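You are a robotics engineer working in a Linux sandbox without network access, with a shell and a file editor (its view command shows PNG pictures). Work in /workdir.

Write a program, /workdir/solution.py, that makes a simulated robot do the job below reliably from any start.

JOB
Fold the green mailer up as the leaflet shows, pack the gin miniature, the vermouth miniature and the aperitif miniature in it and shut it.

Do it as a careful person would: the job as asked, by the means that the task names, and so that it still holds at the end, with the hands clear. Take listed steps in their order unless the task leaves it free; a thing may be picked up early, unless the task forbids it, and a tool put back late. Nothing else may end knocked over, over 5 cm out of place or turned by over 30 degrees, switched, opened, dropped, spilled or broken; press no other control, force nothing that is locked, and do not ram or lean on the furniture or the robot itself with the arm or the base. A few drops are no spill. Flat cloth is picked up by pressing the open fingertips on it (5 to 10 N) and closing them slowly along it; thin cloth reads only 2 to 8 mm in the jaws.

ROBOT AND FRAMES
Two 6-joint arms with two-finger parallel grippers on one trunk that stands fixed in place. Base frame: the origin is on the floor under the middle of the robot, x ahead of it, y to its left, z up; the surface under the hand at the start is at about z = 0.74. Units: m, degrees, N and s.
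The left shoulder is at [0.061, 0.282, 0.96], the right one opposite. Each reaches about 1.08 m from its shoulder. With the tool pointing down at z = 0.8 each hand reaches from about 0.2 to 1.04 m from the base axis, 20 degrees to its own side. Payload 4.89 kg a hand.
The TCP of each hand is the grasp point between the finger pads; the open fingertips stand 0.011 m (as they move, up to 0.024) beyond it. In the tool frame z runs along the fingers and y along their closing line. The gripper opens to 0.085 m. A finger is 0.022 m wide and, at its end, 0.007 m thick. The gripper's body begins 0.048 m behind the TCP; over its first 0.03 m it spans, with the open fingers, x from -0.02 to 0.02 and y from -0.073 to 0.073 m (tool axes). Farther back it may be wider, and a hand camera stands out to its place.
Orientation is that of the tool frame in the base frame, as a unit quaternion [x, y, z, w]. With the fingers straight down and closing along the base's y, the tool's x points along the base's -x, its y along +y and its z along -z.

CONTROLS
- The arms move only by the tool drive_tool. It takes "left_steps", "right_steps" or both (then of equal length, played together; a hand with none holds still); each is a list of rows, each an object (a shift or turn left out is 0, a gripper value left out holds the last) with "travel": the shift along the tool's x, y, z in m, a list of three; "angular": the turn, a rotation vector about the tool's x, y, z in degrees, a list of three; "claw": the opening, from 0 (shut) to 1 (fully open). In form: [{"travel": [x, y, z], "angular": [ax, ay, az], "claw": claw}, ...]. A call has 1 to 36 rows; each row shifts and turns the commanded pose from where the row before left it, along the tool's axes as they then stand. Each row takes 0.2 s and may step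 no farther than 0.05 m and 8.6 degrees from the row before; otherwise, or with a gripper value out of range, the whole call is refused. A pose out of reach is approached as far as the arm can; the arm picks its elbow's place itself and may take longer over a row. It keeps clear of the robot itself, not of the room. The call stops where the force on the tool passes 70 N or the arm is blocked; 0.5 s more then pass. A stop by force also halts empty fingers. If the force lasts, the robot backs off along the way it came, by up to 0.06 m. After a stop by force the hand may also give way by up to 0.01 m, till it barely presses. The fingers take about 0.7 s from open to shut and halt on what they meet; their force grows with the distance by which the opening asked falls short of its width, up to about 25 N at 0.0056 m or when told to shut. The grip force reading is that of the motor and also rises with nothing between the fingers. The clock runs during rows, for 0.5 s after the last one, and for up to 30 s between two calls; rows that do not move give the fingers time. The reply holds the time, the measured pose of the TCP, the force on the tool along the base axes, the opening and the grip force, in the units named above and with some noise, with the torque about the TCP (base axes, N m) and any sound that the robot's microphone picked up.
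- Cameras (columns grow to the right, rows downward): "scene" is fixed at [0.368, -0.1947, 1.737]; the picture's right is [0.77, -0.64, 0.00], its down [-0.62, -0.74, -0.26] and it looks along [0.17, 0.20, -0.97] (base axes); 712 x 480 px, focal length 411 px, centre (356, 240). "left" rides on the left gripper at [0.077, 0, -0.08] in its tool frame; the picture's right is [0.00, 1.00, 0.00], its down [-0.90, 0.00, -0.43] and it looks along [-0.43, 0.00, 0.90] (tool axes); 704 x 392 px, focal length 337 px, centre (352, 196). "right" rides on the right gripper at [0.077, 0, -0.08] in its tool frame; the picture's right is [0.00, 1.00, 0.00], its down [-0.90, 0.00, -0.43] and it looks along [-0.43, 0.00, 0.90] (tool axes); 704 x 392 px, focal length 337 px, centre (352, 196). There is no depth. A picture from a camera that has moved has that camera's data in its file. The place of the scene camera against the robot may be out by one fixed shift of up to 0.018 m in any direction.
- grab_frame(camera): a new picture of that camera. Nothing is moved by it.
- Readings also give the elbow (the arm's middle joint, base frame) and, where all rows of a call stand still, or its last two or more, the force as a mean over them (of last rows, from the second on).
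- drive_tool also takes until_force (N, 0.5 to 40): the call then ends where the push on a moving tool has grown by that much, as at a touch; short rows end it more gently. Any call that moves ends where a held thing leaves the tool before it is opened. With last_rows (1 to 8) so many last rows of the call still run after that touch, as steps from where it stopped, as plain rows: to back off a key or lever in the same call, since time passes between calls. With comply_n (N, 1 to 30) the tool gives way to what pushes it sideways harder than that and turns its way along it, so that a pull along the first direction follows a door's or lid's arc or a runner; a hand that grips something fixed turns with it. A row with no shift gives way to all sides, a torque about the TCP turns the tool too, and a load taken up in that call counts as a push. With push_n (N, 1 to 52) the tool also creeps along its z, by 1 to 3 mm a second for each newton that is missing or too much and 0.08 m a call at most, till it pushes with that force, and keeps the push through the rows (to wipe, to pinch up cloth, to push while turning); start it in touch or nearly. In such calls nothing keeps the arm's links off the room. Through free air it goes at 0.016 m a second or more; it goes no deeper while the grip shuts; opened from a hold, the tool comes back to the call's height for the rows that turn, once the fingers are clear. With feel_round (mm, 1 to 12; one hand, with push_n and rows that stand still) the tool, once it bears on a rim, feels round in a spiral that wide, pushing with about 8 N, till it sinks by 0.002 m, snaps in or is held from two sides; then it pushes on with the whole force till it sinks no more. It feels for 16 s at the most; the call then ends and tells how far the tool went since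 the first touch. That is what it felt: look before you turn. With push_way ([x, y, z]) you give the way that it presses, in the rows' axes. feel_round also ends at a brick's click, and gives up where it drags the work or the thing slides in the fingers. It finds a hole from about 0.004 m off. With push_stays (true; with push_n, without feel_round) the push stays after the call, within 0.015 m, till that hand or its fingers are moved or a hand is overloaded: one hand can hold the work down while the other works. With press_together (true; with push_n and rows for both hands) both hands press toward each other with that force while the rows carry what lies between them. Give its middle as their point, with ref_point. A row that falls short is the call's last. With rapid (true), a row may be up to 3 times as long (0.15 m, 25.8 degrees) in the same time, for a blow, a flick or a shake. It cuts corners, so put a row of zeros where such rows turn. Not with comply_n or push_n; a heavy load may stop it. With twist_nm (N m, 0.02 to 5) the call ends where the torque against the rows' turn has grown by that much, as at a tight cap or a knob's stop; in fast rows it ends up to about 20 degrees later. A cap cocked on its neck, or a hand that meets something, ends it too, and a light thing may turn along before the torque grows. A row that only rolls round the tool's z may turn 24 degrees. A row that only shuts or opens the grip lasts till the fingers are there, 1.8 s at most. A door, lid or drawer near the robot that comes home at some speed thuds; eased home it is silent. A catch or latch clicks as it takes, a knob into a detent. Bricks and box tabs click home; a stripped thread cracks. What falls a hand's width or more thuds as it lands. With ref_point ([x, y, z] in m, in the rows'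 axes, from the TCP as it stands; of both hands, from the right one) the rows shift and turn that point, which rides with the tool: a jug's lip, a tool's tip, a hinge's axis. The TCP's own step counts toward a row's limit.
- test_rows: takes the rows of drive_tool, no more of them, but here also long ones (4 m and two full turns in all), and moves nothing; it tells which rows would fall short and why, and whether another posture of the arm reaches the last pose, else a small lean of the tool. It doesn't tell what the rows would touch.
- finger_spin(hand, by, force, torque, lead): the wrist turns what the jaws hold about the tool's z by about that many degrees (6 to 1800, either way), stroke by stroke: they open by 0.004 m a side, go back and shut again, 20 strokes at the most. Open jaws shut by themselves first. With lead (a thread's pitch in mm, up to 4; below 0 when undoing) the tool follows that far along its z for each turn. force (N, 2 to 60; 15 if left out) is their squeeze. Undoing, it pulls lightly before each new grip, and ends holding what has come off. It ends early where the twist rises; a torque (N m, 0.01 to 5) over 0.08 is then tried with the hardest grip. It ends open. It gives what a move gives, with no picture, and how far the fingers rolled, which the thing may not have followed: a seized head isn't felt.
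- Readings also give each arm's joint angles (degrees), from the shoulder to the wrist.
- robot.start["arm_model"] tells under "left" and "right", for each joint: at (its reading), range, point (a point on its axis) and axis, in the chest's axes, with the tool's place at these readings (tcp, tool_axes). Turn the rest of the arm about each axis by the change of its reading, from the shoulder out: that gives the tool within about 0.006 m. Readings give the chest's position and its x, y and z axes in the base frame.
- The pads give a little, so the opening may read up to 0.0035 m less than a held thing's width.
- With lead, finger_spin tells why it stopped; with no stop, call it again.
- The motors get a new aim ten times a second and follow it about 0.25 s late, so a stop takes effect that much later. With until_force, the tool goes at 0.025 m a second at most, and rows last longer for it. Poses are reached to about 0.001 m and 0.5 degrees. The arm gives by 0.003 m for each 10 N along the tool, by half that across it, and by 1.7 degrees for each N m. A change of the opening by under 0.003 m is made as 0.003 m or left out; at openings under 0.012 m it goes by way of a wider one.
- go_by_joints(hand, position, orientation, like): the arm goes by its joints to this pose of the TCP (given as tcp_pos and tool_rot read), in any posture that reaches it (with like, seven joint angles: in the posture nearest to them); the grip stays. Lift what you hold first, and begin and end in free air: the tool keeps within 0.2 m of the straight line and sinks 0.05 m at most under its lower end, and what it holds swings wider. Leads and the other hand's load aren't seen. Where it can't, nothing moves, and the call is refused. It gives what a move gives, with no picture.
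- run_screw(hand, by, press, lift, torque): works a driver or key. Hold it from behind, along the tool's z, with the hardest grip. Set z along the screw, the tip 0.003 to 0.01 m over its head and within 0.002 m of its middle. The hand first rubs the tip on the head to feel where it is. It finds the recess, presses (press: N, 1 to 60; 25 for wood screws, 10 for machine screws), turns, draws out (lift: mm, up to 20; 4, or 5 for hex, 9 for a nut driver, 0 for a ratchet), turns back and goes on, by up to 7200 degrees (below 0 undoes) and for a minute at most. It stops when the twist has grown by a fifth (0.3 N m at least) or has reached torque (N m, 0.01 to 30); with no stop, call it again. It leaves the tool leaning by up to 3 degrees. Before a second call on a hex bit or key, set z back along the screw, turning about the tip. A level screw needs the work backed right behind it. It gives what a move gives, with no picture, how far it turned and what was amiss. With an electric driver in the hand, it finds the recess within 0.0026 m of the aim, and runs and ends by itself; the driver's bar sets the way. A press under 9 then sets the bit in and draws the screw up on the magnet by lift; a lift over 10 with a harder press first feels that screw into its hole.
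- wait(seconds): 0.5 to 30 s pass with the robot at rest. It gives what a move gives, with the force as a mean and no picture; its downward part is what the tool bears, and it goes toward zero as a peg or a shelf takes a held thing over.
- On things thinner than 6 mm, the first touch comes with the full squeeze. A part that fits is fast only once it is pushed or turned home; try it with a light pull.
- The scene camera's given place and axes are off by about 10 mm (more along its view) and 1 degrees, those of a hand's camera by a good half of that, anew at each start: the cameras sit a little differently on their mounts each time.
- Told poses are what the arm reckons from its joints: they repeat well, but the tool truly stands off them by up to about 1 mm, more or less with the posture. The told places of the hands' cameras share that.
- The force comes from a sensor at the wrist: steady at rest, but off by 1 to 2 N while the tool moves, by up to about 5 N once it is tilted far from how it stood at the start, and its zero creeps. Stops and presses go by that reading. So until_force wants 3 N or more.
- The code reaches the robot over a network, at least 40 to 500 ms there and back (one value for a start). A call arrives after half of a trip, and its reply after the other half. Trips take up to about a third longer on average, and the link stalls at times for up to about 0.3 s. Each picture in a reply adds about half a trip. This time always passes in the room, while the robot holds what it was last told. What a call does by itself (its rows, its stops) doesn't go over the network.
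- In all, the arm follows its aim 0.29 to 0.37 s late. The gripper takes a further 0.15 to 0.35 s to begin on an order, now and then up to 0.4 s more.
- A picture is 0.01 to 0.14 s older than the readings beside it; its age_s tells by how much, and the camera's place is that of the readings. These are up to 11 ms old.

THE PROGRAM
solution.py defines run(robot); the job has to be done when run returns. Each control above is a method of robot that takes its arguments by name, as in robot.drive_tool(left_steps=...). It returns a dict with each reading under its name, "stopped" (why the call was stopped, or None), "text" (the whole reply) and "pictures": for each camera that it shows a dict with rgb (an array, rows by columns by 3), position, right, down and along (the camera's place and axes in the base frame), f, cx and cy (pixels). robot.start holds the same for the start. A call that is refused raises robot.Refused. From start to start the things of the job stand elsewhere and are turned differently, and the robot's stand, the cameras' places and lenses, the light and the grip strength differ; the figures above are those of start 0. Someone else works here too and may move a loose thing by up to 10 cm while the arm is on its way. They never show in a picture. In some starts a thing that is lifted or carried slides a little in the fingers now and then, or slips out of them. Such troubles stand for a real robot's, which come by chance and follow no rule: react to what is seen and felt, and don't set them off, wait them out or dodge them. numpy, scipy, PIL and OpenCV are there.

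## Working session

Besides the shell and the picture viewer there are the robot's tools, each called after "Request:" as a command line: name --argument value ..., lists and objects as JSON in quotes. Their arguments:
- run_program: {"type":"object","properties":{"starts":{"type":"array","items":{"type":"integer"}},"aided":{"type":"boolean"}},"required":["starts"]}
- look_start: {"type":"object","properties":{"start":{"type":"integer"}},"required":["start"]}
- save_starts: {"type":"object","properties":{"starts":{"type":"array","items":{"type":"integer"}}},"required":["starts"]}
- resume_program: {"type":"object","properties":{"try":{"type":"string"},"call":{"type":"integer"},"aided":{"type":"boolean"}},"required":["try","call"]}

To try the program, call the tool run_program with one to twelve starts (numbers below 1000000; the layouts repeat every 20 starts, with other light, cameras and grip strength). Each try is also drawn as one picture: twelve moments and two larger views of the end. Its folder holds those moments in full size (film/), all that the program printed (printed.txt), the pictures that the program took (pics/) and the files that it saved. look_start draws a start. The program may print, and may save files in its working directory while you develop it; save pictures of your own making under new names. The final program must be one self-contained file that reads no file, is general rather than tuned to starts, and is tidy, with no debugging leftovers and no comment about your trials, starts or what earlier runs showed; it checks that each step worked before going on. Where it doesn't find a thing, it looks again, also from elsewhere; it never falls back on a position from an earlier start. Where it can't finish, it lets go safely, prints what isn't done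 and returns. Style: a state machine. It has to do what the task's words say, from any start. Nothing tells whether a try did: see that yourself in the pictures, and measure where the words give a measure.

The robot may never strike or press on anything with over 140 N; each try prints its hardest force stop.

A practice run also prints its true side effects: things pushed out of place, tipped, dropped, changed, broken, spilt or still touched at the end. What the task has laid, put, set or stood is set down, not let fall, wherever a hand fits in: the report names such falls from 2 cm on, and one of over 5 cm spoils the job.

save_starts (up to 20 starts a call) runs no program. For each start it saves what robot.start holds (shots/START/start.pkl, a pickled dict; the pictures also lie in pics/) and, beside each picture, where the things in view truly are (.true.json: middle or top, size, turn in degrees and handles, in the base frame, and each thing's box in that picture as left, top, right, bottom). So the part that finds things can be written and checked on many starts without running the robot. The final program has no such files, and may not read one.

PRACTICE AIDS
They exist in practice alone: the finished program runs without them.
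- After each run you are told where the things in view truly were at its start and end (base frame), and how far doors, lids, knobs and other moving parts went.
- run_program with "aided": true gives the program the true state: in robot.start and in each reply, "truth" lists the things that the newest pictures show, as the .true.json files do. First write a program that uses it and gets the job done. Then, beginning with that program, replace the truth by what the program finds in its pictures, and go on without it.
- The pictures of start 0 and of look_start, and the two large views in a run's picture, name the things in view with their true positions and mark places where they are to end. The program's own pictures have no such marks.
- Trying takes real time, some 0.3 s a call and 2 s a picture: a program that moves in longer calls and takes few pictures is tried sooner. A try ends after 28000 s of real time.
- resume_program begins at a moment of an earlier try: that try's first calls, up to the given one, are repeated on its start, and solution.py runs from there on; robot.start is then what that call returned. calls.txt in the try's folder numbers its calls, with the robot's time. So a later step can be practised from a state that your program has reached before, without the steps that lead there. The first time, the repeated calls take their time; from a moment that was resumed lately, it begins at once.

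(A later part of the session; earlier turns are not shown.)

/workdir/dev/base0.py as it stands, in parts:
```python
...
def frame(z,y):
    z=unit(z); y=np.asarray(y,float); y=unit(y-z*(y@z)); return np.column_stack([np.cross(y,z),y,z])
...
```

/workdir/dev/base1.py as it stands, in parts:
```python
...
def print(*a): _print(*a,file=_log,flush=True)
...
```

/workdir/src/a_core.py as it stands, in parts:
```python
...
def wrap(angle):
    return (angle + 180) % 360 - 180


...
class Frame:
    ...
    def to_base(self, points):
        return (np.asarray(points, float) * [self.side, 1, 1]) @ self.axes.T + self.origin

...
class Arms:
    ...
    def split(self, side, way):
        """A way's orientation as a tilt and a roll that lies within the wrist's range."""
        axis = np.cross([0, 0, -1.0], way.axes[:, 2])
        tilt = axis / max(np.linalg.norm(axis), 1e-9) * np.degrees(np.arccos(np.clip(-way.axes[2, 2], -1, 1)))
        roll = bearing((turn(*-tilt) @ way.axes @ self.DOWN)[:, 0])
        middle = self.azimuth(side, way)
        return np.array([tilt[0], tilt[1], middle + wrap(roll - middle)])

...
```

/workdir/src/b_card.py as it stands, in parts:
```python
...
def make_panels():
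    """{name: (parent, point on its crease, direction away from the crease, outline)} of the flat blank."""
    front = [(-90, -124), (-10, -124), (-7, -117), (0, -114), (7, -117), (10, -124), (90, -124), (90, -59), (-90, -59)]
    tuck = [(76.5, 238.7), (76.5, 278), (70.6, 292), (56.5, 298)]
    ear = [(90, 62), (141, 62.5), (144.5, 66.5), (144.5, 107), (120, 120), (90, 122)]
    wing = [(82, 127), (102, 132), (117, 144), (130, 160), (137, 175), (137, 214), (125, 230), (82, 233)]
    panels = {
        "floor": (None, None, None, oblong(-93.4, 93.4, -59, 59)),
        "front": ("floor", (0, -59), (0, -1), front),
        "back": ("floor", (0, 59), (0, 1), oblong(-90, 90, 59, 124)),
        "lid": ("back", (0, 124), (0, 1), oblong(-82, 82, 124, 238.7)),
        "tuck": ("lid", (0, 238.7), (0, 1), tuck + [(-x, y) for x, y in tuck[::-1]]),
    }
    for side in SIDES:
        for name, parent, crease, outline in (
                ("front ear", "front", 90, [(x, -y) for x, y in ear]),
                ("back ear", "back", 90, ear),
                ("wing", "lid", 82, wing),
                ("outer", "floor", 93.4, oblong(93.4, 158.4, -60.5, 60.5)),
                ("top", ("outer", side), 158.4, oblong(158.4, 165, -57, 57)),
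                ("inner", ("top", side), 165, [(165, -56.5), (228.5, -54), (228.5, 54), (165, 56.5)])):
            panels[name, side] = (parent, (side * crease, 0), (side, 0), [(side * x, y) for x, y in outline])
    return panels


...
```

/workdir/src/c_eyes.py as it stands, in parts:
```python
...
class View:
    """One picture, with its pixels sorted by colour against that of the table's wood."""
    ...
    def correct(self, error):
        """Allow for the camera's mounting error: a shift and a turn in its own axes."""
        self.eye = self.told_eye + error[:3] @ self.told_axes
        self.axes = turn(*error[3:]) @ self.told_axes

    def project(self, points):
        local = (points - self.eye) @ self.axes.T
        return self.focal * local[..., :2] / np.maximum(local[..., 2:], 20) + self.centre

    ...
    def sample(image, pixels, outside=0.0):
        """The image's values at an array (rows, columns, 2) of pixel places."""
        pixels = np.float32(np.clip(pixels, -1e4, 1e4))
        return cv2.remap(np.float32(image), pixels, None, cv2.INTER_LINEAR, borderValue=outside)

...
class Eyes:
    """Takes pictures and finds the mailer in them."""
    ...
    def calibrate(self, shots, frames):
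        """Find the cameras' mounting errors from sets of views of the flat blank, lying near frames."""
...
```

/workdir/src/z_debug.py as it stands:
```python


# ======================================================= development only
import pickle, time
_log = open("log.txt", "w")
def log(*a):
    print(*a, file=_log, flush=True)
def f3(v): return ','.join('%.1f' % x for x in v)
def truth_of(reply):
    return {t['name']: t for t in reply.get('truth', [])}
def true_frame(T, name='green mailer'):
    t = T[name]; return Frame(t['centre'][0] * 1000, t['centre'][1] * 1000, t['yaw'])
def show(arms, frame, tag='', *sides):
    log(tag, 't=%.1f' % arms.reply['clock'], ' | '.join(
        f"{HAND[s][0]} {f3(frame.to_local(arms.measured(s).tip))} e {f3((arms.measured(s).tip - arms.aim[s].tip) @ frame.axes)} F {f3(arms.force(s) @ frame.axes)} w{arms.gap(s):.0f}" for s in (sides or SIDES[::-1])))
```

View /workdir/v/a.jpg

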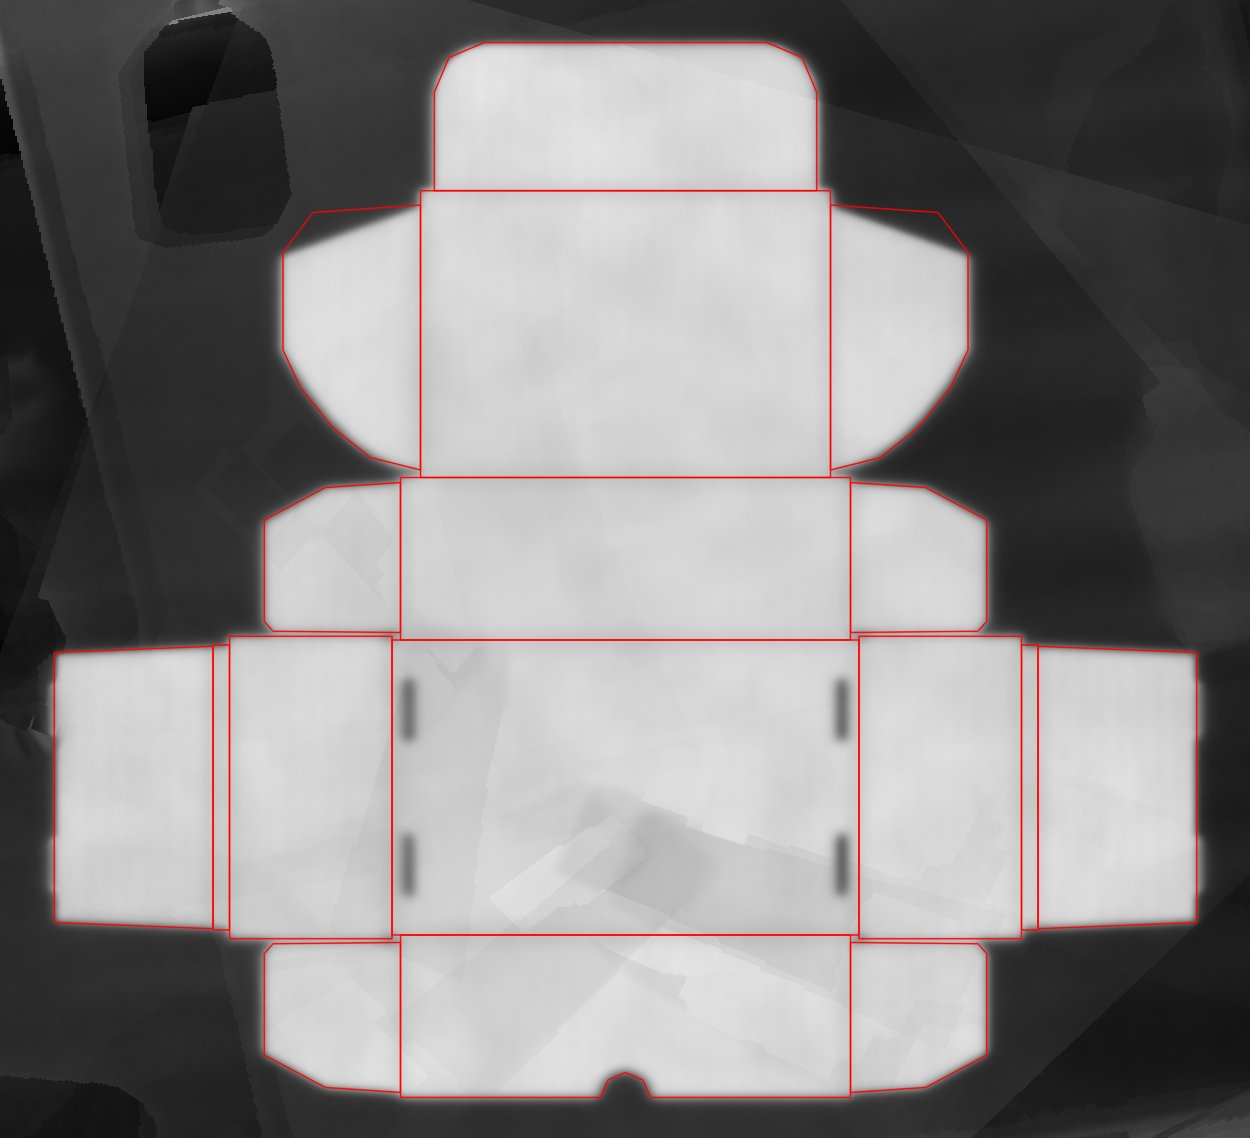

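```bash
cd /workdir; python3 - <<'E'
s=open('src/b_card.py').read()
s=s.replace("[(82, 127), (102, 132), (117, 144), (130, 160), (137, 175), (137, 214), (125, 230), (82, 233)]","[(82, 126), (101, 132), (112, 141), (124, 154), (137.5, 174), (137.5, 212.5), (82, 232.5)]")
s=s.replace("[(76.5, 238.7), (76.5, 278), (70.6, 292), (56.5, 298)]","[(77, 238.7), (77, 279), (73, 288), (66, 295), (57, 298)]")
s=s.replace("(144.5, 107), (120, 120)","(144.5, 106), (119, 120)")
s=s.replace("[(165, -56.5), (228.5, -54), (228.5, 54), (165, 56.5)]","[(165, -56), (228, -53.5), (228, 53.5), (165, 56)]")
open('src/b_card.py','w').write(s)
E
cat > dev/vt3.py <<'E'
exec(open('/workdir/dev/vt1.py').read().split("if __name__")[0])
xs=np.arange(-40,40,.5); ys=np.arange(-70,70,.5); X,Y=np.meshgrid(xs,ys[::-1]); tiles=[]
for s in (0,5,14):
    S=pickle.load(open(f'/workdir/runs/039_start{s}/sets.pkl','rb')); E=Eyes(None)
    shots=[[View(c,p,E.wood) for c,p in x['pics'].items()] for x in S[:3]]
    m,sh=E.calibrate(shots,[true_frame(S[0]['truth'])]*3); T=true_frame(S[0]['truth']); print(m.frame.xy-T.xy,wrap(m.frame.yaw-T.yaw),sh)
    for x in S:
        if not x['tag'].endswith('low'): continue
        (c,p),=x['pics'].items(); v=View(c,p,E.wood); v.correct(E.errors[c]); F=true_frame(x['truth'],x['tag'][:-4]+' miniature')
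        px=v.project(F.to_base(np.dstack([X,Y,X*0+20]))); im=np.uint8(np.clip(v.sample(v.rgb,px)[:,:,::-1]*1.3,0,255)).copy()
        g,yl,br=v.sample(v.greener,px),v.sample(v.yellower,px),v.sample(v.rgb.max(2),px)
        def st(m): return '%.2f %.2f %3.0f'%(np.median(g[m]),np.median(yl[m]),np.median(br[m]))
        print(s,x['tag'],'label',st((abs(X)<12)&(abs(Y+20)<12)),'| body',st((abs(X)<10)&(abs(Y-12)<5)),'| cap',st((abs(X)<5)&(abs(Y-42)<5)),'| table',st((abs(X)>32)))
        for k in range(-60,61,20): cv2.line(im,(0,int((70-k)*2)),(8,int((70-k)*2)),(255,255,0))
        cv2.rectangle(im,(int((40-22)*2),int((70-48.5)*2)),(int((40+22)*2),int((70+48.5)*2)),(255,255,0),1); tiles.append(im)
cv2.imwrite('/workdir/v/a.jpg',np.hstack(tiles),[1,90])
E
python3 dev/vt3.py
```

```text
[ 0.57 -1.25] 0.14416531870455174 0.9975155279503105
0 gin low label 0.19 -0.25 177 | body 0.45 -0.75 141 | cap -0.01 0.47  62 | table 0.00 -0.01 116
0 vermouth low label 0.19 -0.24 160 | body -0.43 0.17  50 | cap -0.04 0.58  49 | table 0.01 -0.03  99
0 aperitif low label 0.17 -0.23 166 | body -1.58 -0.19 126 | cap -0.04 0.51  55 | table 0.00 -0.02 102
[-0.11 -1.44] 0.1045300553917059 0.9952830188679245
5 gin low label 0.18 -0.25 188 | body 0.77 -0.90 122 | cap -0.02 0.50  73 | table -0.01 -0.01 119
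5 vermouth low label 0.17 -0.24 204 | body -0.32 -0.01  53 | cap -0.02 0.46  85 | table -0.00 0.01 132
5 aperitif low label 0.17 -0.22 192 | body -1.00 -0.20  95 | cap -0.04 0.40  76 | table -0.02 0.05 109
[1.39 1.14] -0.2464253386316102 0.9983296213808464
14 gin low label 0.25 -0.29 231 | body 0.93 -0.96 110 | cap -0.06 0.54  62 | table 0.01 -0.04 138
14 vermouth low label 0.15 -0.23 130 | body -0.32 -0.02  53 | cap -0.05 0.50  59 | table 0.00 -0.04 108
14 aperitif low label 0.18 -0.24 209 | body -1.01 -0.23 129 | cap -0.02 0.34 112 | table -0.01 0.01 145
```

View /workdir/v/a.jpg

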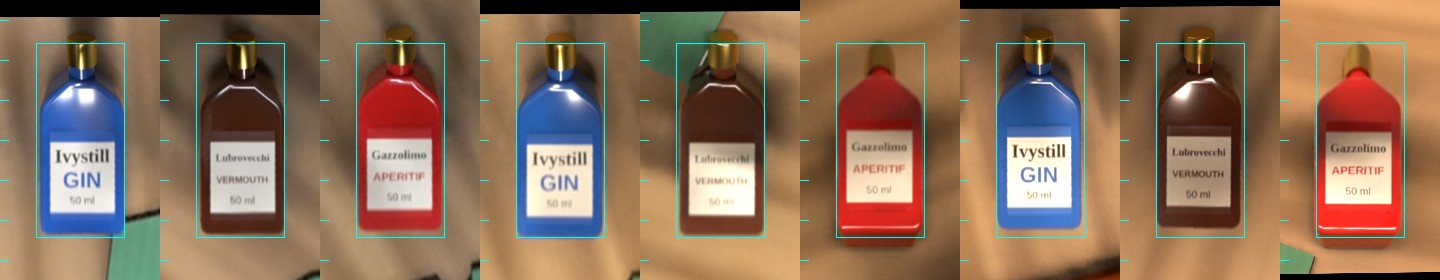

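```bash
cd /workdir && ls && ls src dev && wc -l src/* && cat src/a_core.py
```

```text
__pycache__
dev
pics
runs
shots
solution.py
src
start0
v
dev:
L
base0.py
base1.py
dry.py
geo.py
mk
model.py
mont.py
rect.py
st1.py
st1_ok.py
vt1.py
vt2.py
vt3.py

src:
a_core.py
b_card.py
c_eyes.py
x_collect.py
x_t.py
z_debug.py
  179 src/a_core.py
   77 src/b_card.py
  197 src/c_eyes.py
   40 src/x_collect.py
   17 src/x_t.py
   15 src/z_debug.py
  525 total
"""Fold the green mailer, pack the three miniatures in it and shut it.

Lengths are in mm, angles in degrees, heights from the table top.  In the mailer's frame x runs
along its long side, y points from the front wall to the lid, and the origin lies under the middle
of its floor.  Side +1 is the right hand's, side -1 the left hand's.
"""
from collections import namedtuple

import cv2
import numpy as np
from scipy.spatial.transform import Rotation

TABLE = 740.0
FULL_GAP = 85.2
HAND = {1: "right", -1: "left"}
SIDES = (1, -1)


class Setback(Exception):
    """A step did not go as planned; the hands back off and the robot looks again."""


# ---------------------------------------------------------------- geometry

def sind(angle):
    return np.sin(np.radians(angle))


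def cosd(angle):
    return np.cos(np.radians(angle))


def ray(angle):
    return np.array([cosd(angle), sind(angle)])


def bearing(vector):
    return np.degrees(np.arctan2(vector[1], vector[0]))


def wrap(angle):
    return (angle + 180) % 360 - 180


def turn(x=0.0, y=0.0, z=0.0):
    """The matrix of a rotation vector."""
    return cv2.Rodrigues(np.radians([x, y, z]))[0]


def finger_reach(gap):
    """How far the fingertips stand beyond the TCP at this opening."""
    return np.sqrt(57.5 ** 2 - (gap / 2 - 5.7) ** 2) - 33


def hand_axes(yaw, lean_x=0.0, lean_y=0.0):
    """Fingers down with the camera on -y, then yawed, then the wrist leant toward +x and +y."""
    down = np.array([[0, -1, 0], [-1, 0, 0], [0, 0, -1.0]])
    return turn(x=-lean_y) @ turn(y=lean_x) @ turn(z=yaw) @ down


Way = namedtuple("Way", "tip axes gap")  # a hand's fingertip middle, tool axes and opening


class Frame:
    """A place on the table.  With side -1 the ways made in it are mirrored in x."""

    def __init__(self, x, y, yaw, side=1):
        self.xy, self.yaw, self.side = np.array([x, y], float), float(yaw), side
        self.origin, self.axes = np.array([x, y, TABLE]), turn(z=yaw)

    def mirror(self, side):
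        return Frame(*self.xy, self.yaw, side)

    def shifted(self, x=0.0, y=0.0, yaw=0.0):
        return Frame(*self.to_base([x, y, 0])[:2], self.yaw + yaw, self.side)

    def to_base(self, points):
        return (np.asarray(points, float) * [self.side, 1, 1]) @ self.axes.T + self.origin

    def to_local(self, points):
        return (np.asarray(points, float) - self.origin) @ self.axes * [self.side, 1, 1]

    def way(self, x, y, z, yaw=0.0, lean_x=0.0, lean_y=0.0, gap=0.0):
        axes = self.axes @ hand_axes(self.side * yaw, self.side * lean_x, lean_y)
        return Way(self.to_base([x, y, z]), axes, gap)


def raised(way, height):
    return way._replace(tip=way.tip + [0, 0, height])


# ---------------------------------------------------------------- arms

class Arms:
    """Drives the fingertips along lists of ways and keeps the latest readings."""

    DOWN = np.diag([-1.0, 1.0, -1.0])

    def __init__(self, robot):
        self.robot = robot
        self.reply = robot.wait(seconds=0.5)
        self.heard = ""
        self.aim = {}
        for side in SIDES:
            gap = min(1000 * self.reading(side, "gripper_width"), FULL_GAP)
            self.aim[side] = Way(None, None, float(gap))
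            self.sync(side)

    def reading(self, side, name):
        return np.array(self.reply[f"{HAND[side]}_{name}"], float)

    def gap(self, side):
        return float(1000 * self.reading(side, "gripper_width"))

    def force(self, side):
        return self.reading(side, "wrist_force")

    def measured(self, side):
        axes = Rotation.from_quat(self.reading(side, "tool_rot")).as_matrix()
        gap = self.aim[side].gap
        return Way(1000 * self.reading(side, "tcp_pos") + axes[:, 2] * finger_reach(gap), axes, gap)

    def sync(self, *sides):
        """Count further moves from where these hands are read to be; they must be free."""
        for side in sides:
            self.aim[side] = self.measured(side)

    @staticmethod
    def azimuth(side, way):
        """The direction of the arm's plane; the wrist rolls up to 175 degrees either way of it."""
        wrist = (way.tip - 260 * way.axes[:, 2])[:2] - [60, -420 * side]
        return bearing(wrist) - side * np.degrees(np.arcsin(134 / max(np.hypot(*wrist), 135)))

    def split(self, side, way):
        """A way's orientation as a tilt and a roll that lies within the wrist's range."""
        axis = np.cross([0, 0, -1.0], way.axes[:, 2])
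        tilt = axis / max(np.linalg.norm(axis), 1e-9) * np.degrees(np.arccos(np.clip(-way.axes[2, 2], -1, 1)))
        roll = bearing((turn(*-tilt) @ way.axes @ self.DOWN)[:, 0])
        middle = self.azimuth(side, way)
        return np.array([tilt[0], tilt[1], middle + wrap(roll - middle)])

    def plan(self, paths, step):
        """The rows of drive_tool for these paths, with both hands reaching each way together."""
        rows = {side: [] for side in paths}
        for index in range(max(map(len, paths.values()))):
            legs, count = {}, 1
            for side, path in paths.items():
                start, end = self.aim[side], path[min(index, len(path) - 1)]
                here, there = (way.tip - way.axes[:, 2] * finger_reach(way.gap) for way in (start, end))
                first, last = self.split(side, start), self.split(side, end)
                swing = np.hypot(*(last - first)[:2]) + abs(last[2] - first[2])
                count = max(count, int(np.ceil(max(np.linalg.norm(there - here) / step, swing / 8) - 1e-3)))
                legs[side] = (start.axes, (there - here) / 1000, first, last, end)
            for side, (axes, shift, first, last, end) in legs.items():
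                for tilt_x, tilt_y, roll in np.linspace(first, last, count + 1)[1:]:
                    after = turn(tilt_x, tilt_y) @ turn(z=roll) @ self.DOWN
                    rows[side].append({"travel": (axes.T @ shift / count).tolist(),
                                       "angular": Rotation.from_matrix(axes.T @ after).as_rotvec(True).tolist(),
                                       "claw": end.gap / FULL_GAP})
                    axes = after
                self.aim[side] = end
        return rows

    def move(self, paths, step=45, settle=0, touch=None):
        """Follow {side: ways}.  With touch (N), stop at contact and tell whether there was one."""
        rows = self.plan(paths, step)
        rows = {side: steps + [{}] * settle for side, steps in rows.items()}
        options = {"until_force": touch} if touch else {}
        for first in range(0, len(next(iter(rows.values()))), 36):
            batch = {f"{HAND[side]}_steps": steps[first:first + 36] for side, steps in rows.items()}
            self.reply = self.robot.drive_tool(**batch, **options)
            self.heard += "".join(line for line in self.reply["text"].splitlines() if "heard" in line)
            stopped = self.reply["stopped"]
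            if stopped or "out of reach" in self.reply["text"]:
                self.sync(*SIDES)
                if touch and stopped and "as was asked" in stopped:
                    return True
                raise Setback(stopped or next(line for line in self.reply["text"].splitlines() if "out of reach" in line))
        return False
```

```bash
cd /workdir && cat src/b_card.py && cat src/c_eyes.py
```

```text
# ---------------------------------------------------------------- the mailer's shape

def oblong(x0, x1, y0, y1):
    return [(x0, y0), (x1, y0), (x1, y1), (x0, y1)]


def make_panels():
    """{name: (parent, point on its crease, direction away from the crease, outline)} of the flat blank."""
    front = [(-90, -124), (-10, -124), (-7, -117), (0, -114), (7, -117), (10, -124), (90, -124), (90, -59), (-90, -59)]
    tuck = [(77, 238.7), (77, 279), (73, 288), (66, 295), (57, 298)]
    ear = [(90, 62), (141, 62.5), (144.5, 66.5), (144.5, 106), (119, 120), (90, 122)]
    wing = [(82, 126), (101, 132), (112, 141), (124, 154), (137.5, 174), (137.5, 212.5), (82, 232.5)]
    panels = {
        "floor": (None, None, None, oblong(-93.4, 93.4, -59, 59)),
        "front": ("floor", (0, -59), (0, -1), front),
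        "back": ("floor", (0, 59), (0, 1), oblong(-90, 90, 59, 124)),
        "lid": ("back", (0, 124), (0, 1), oblong(-82, 82, 124, 238.7)),
        "tuck": ("lid", (0, 238.7), (0, 1), tuck + [(-x, y) for x, y in tuck[::-1]]),
    }
    for side in SIDES:
        for name, parent, crease, outline in (
                ("front ear", "front", 90, [(x, -y) for x, y in ear]),
                ("back ear", "back", 90, ear),
                ("wing", "lid", 82, wing),
                ("outer", "floor", 93.4, oblong(93.4, 158.4, -60.5, 60.5)),
                ("top", ("outer", side), 158.4, oblong(158.4, 165, -57, 57)),
                ("inner", ("top", side), 165, [(165, -56), (228, -53.5), (228, 53.5), (165, 56)])):
            panels[name, side] = (parent, (side * crease, 0), (side, 0), [(side * x, y) for x, y in outline])
    return panels


def rim_points(outline, spacing=7):
    """Points along an outline, each with a second one a step further along and a third a step outside."""
    corners = np.array(outline, float)
    sense = np.sign(cv2.contourArea(np.float32(corners), oriented=True))
    points = []
    for start, end in zip(corners, np.roll(corners, -1, axis=0)):
        length = np.linalg.norm(end - start)
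        along = (end - start) / length
        count = max(1, round(length / spacing))
        for share in (np.arange(count) + 0.5) / count:
            point = start + share * (end - start)
            points.append([point, point + along, point + sense * np.array([along[1], -along[0]])])
    return np.array(points)


PANELS = make_panels()
OUTLINES = {name: np.array(panel[3], float) for name, panel in PANELS.items()}
RIMS = {name: rim_points(outline) for name, outline in OUTLINES.items()}
HALF_CARD = 1.5


class Mailer:
    """Where the mailer stands and how far each crease is folded."""

    def __init__(self, frame, angles=()):
        self.frame, self.angles = frame, dict(angles)
        self.places = {"floor": (frame.axes, frame.to_base([0, 0, HALF_CARD]))}
        for name, (parent, point, way, _) in PANELS.items():
            if parent:
                axes, origin = self.places[parent]
                fold = turn(way[1] * self[name], -way[0] * self[name])
                crease = np.array([*point, 0.0])
                self.places[name] = (axes @ fold, origin + axes @ (crease - fold @ crease))

    def __getitem__(self, name):
        return self.angles.get(name, 0.0)

    def folded(self, angles):
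        return Mailer(self.frame, {**self.angles, **angles})

    def on_face(self, name, points, eye):
        """Points of the flat blank, as they lie on that face of a panel which is turned to the eye."""
        axes, origin = self.places[name]
        return points @ axes[:, :2].T + origin + axes[:, 2] * np.copysign(HALF_CARD, (eye - origin) @ axes[:, 2])


# ---------------------------------------------------------------- pictures

class View:
    """One picture, with its pixels sorted by colour against that of the table's wood."""

    def __init__(self, camera, picture, wood):
        self.camera = camera
        self.told_axes = np.array([picture[key] for key in ("right", "down", "along")], float)
        self.told_eye = 1000 * np.array(picture["position"], float)
        self.focal, self.centre = picture["f"], np.array([picture["cx"], picture["cy"]]) - 0.5
        self.correct(np.zeros(6))
        self.rgb = cv2.GaussianBlur(np.float32(picture["rgb"]), (0, 0), 0.7)
        red, green, blue = np.moveaxis(np.log(self.rgb + 4), 2, 0)
        if camera not in wood:
            woody = (green - red < -0.1) & (green - blue > 0.2) & (self.rgb[..., 0] > 60)
            wood[camera] = [np.median(tone[woody]) for tone in (green - red, green - blue)]
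        self.greener = green - red - wood[camera][0]
        self.yellower = green - blue - wood[camera][1]
        self.card = (self.greener > 0.36) & (self.yellower > -0.27) & (self.rgb[..., 1] > 12)
        self.table = (abs(self.greener) < 0.13) & (abs(self.yellower) < 0.18) & (self.rgb[..., 0] > 25)
        self.vote = np.float32(self.card) - np.float32(self.table)

    def correct(self, error):
        """Allow for the camera's mounting error: a shift and a turn in its own axes."""
        self.eye = self.told_eye + error[:3] @ self.told_axes
        self.axes = turn(*error[3:]) @ self.told_axes

    def project(self, points):
        local = (points - self.eye) @ self.axes.T
        return self.focal * local[..., :2] / np.maximum(local[..., 2:], 20) + self.centre

    @staticmethod
    def sample(image, pixels, outside=0.0):
        """The image's values at an array (rows, columns, 2) of pixel places."""
        pixels = np.float32(np.clip(pixels, -1e4, 1e4))
        return cv2.remap(np.float32(image), pixels, None, cv2.INTER_LINEAR, borderValue=outside)

    def silhouette(self, mailer):
        mask = np.zeros(self.card.shape, np.uint8)
        for name, outline in OUTLINES.items():
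            corners = np.clip(self.project(mailer.on_face(name, outline, self.eye)), -3000, 3000)
            cv2.fillPoly(mask, [np.int32(np.round(8 * corners))], 1, shift=3)
        return mask

    def agreement(self, mailer):
        """The card-coloured less the table-coloured area (in mm2) that this mailer would cover."""
        mask = self.silhouette(mailer)
        scale = np.linalg.norm(self.eye - mailer.frame.origin) / self.focal
        return cv2.mean(self.vote, mask)[0] * cv2.countNonZero(mask) * scale ** 2

    def edges(self, mailer, reach):
        """Where the card's outline is seen against the table, within reach (pixels) of this mailer's.

        Gives {panel: (points of the blank, normals in the picture, pixels found)}.
        """
        mask = self.silhouette(mailer)
        offsets = np.arange(-reach - 3, reach + 3.1, 0.5)
        found = {}
        for name, rim in RIMS.items():
            pixel, along, outside = np.moveaxis(self.project(mailer.on_face(name, rim, self.eye)), 1, 0)
            normal = (along - pixel)[:, ::-1] * [1, -1]
            length = np.linalg.norm(normal, axis=1, keepdims=True) + 1e-9
            width = np.sum(normal / length * (outside - pixel), axis=1, keepdims=True)
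            normal *= np.sign(width) / length
            free = self.sample(mask, pixel[:, None] + normal[:, None] * [[2.5], [5]], 1.0).max(axis=1) == 0
            keep = np.flatnonzero(free & (abs(width[:, 0]) > 0.15 * length[:, 0]))
            if not len(keep):
                continue
            line = pixel[keep, None] + normal[keep, None] * offsets[:, None]
            colour = self.sample(self.rgb, line)
            tone, card, table = colour[..., 1] - colour[..., 0], *(self.sample(m, line) for m in (self.card, self.table))
            slope = tone[:, 4:-8] - tone[:, 8:-4]
            valid = (card[:, 1:-11] > 0.5) & (np.maximum(table[:, 10:-2], table[:, 12:]) > 0.5)
            best = np.argmax(np.where(valid, slope, 0) / (1 + (offsets[6:-6] / reach) ** 2), axis=1)
            rows = np.flatnonzero(valid[np.arange(len(keep)), best])
            near = best[rows, None] + np.arange(3, 9)
            drop = np.maximum(tone[rows[:, None], near] - tone[rows[:, None], near + 1], 0) + 1e-6
            offset = np.sum(drop * (offsets[near] + 0.25), axis=1) / drop.sum(axis=1)
            keep = keep[rows]
            found[name] = (rim[keep, 0], normal[keep], pixel[keep] + normal[keep] * offset[:, None])
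        return found

    def misfit(self, mailer, edges):
        parts = [np.sum((self.project(mailer.on_face(name, points, self.eye)) - pixels) * normals, axis=1)
                 for name, (points, normals, pixels) in edges.items()]
        return np.concatenate(parts + [np.zeros(0)])


def fit_outlines(arrange, start, spread, reaches):
    """The parameters near start that lay the model on the outlines seen, and the share that fits.

    arrange(parameters) gives the pairs of view and mailer; spread is each parameter's uncertainty.
    """
    start, spread = np.array(start, float), np.array(spread, float)
    guess, error = start.copy(), np.zeros(0)
    for reach in reaches:
        edges = [view.edges(mailer, reach) for view, mailer in arrange(guess)]

        def misfit(parameters):
            return np.concatenate([view.misfit(mailer, marks)
                                   for (view, mailer), marks in zip(arrange(parameters), edges)])

        before = misfit(guess)
        slopes = np.array([misfit(guess + 0.01 * unit) - before for unit in np.eye(len(guess))]).T / 0.01
        step = np.zeros(len(guess))
        for scale in reach / np.array([1.5, 3, 4, 5, 5]):
            weight = 0.3 / (1 + ((before + slopes @ step) / scale) ** 2) ** 2
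            step = -np.linalg.solve((slopes.T * weight) @ slopes + np.diag(spread ** -2),
                                    (slopes.T * weight) @ before + (guess - start) / spread ** 2)
        guess, error = guess + step, before + slopes @ step
    return guess, np.sum(abs(error) < 1.5) / max(len(error), 80)


CELL = 4.0
GRID = np.stack(np.meshgrid(np.arange(100, 1200, CELL), np.arange(-700, 750, CELL), indexing="ij"), axis=-1)


def from_above(view, image, height=0.0):
    """An image of the view, laid on the grid at this height over the table."""
    points = np.dstack([GRID, np.full(GRID.shape[:2], TABLE + height)])
    return view.sample(image, view.project(points))


def paint(polygons, corner=GRID[0, 0], shape=GRID.shape[:2]):
    """A map of the grid, or of a part that starts at corner, that is 1 inside these polygons."""
    mask = np.zeros(shape, np.uint8)
    for polygon in polygons:
        cells = (np.asarray(polygon)[:, :2] - corner) / CELL
        cv2.fillPoly(mask, [np.int32(np.round(8 * cells[:, ::-1]))], 1, shift=3)
    return mask


def best_place(scores, stamp):
    """The highest sum of scores under a square stamp, and where the stamp's middle then lies."""
    half = len(stamp) // 2
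    padded = cv2.copyMakeBorder(scores, half, half, half, half, cv2.BORDER_CONSTANT)
    sums = cv2.matchTemplate(padded, np.float32(stamp), cv2.TM_CCORR)
    cell = np.unravel_index(np.argmax(sums), sums.shape)
    return sums[cell], GRID[cell]


class Eyes:
    """Takes pictures and finds the mailer in them."""

    def __init__(self, robot):
        self.robot = robot
        self.wood = {}
        self.errors = {camera: np.zeros(6) for camera in ("scene", "left", "right")}

    def look(self, *cameras):
        views = []
        for camera in cameras or self.errors:
            view = View(camera, self.robot.grab_frame(camera=camera)["pictures"][camera], self.wood)
            view.correct(self.errors[camera])
            views.append(view)
        return views

    @staticmethod
    def search(views, mailer, yaws):
        """The best coarse place on the whole table for a mailer folded like this one."""
        scores = np.clip(sum(from_above(view, view.vote) for view in views), -1, 1)
        eye, best = views[0].eye, (-np.inf,)
        for yaw in yaws:
            trial = Mailer(Frame(*mailer.frame.xy, yaw), mailer.angles)
            faces = [trial.on_face(name, outline, eye) for name, outline in OUTLINES.items()]
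            shadows = [eye + (face - eye) * (eye[2] - TABLE) / (eye[2] - face[:, 2:]) for face in faces]
            score, place = best_place(scores, paint(shadows, mailer.frame.xy - 85 * CELL, (171, 171)))
            best = max(best, (score, *place, yaw))
        return Mailer(Frame(*best[1:]), mailer.angles)

    def calibrate(self, shots, frames):
        """Find the cameras' mounting errors from sets of views of the flat blank, lying near frames."""
        def arrange(parameters):
            for views, place in zip(shots, parameters[18:].reshape(-1, 3)):
                mailer = Mailer(Frame(*place))
                for view in views:
                    view.correct(parameters[:18].reshape(3, 6)[list(self.errors).index(view.camera)])
                    yield view, mailer

        start = [*np.concatenate(list(self.errors.values())), *np.ravel([[*f.xy, f.yaw] for f in frames])]
        spread = [14] * 3 + [1] * 3 + ([5] * 3 + [0.6] * 3) * 2 + [50, 50, 10] * len(shots)
        fitted, share = fit_outlines(arrange, start, spread, (20, 20, 14, 10, 6, 4, 3, 3))
        self.errors = dict(zip(self.errors, fitted[:18].reshape(3, 6)))
        return [mailer for _, mailer in arrange(fitted)][-1], share

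    @staticmethod
    def refine(views, mailer, spreads, reaches=(12, 8, 5, 3, 3)):
        """Fit the mailer's place, and the angles named in spreads, to its outline in the views."""
        def build(parameters):
            return Mailer(Frame(*parameters[:3]), {**mailer.angles, **dict(zip(spreads, parameters[3:]))})

        start = [*mailer.frame.xy, mailer.frame.yaw, *(mailer[name] for name in spreads)]
        fitted, share = fit_outlines(lambda parameters: zip(views, [build(parameters)] * len(views)),
                                     start, [30, 30, 10, *spreads.values()], reaches)
        return build(fitted), share
```

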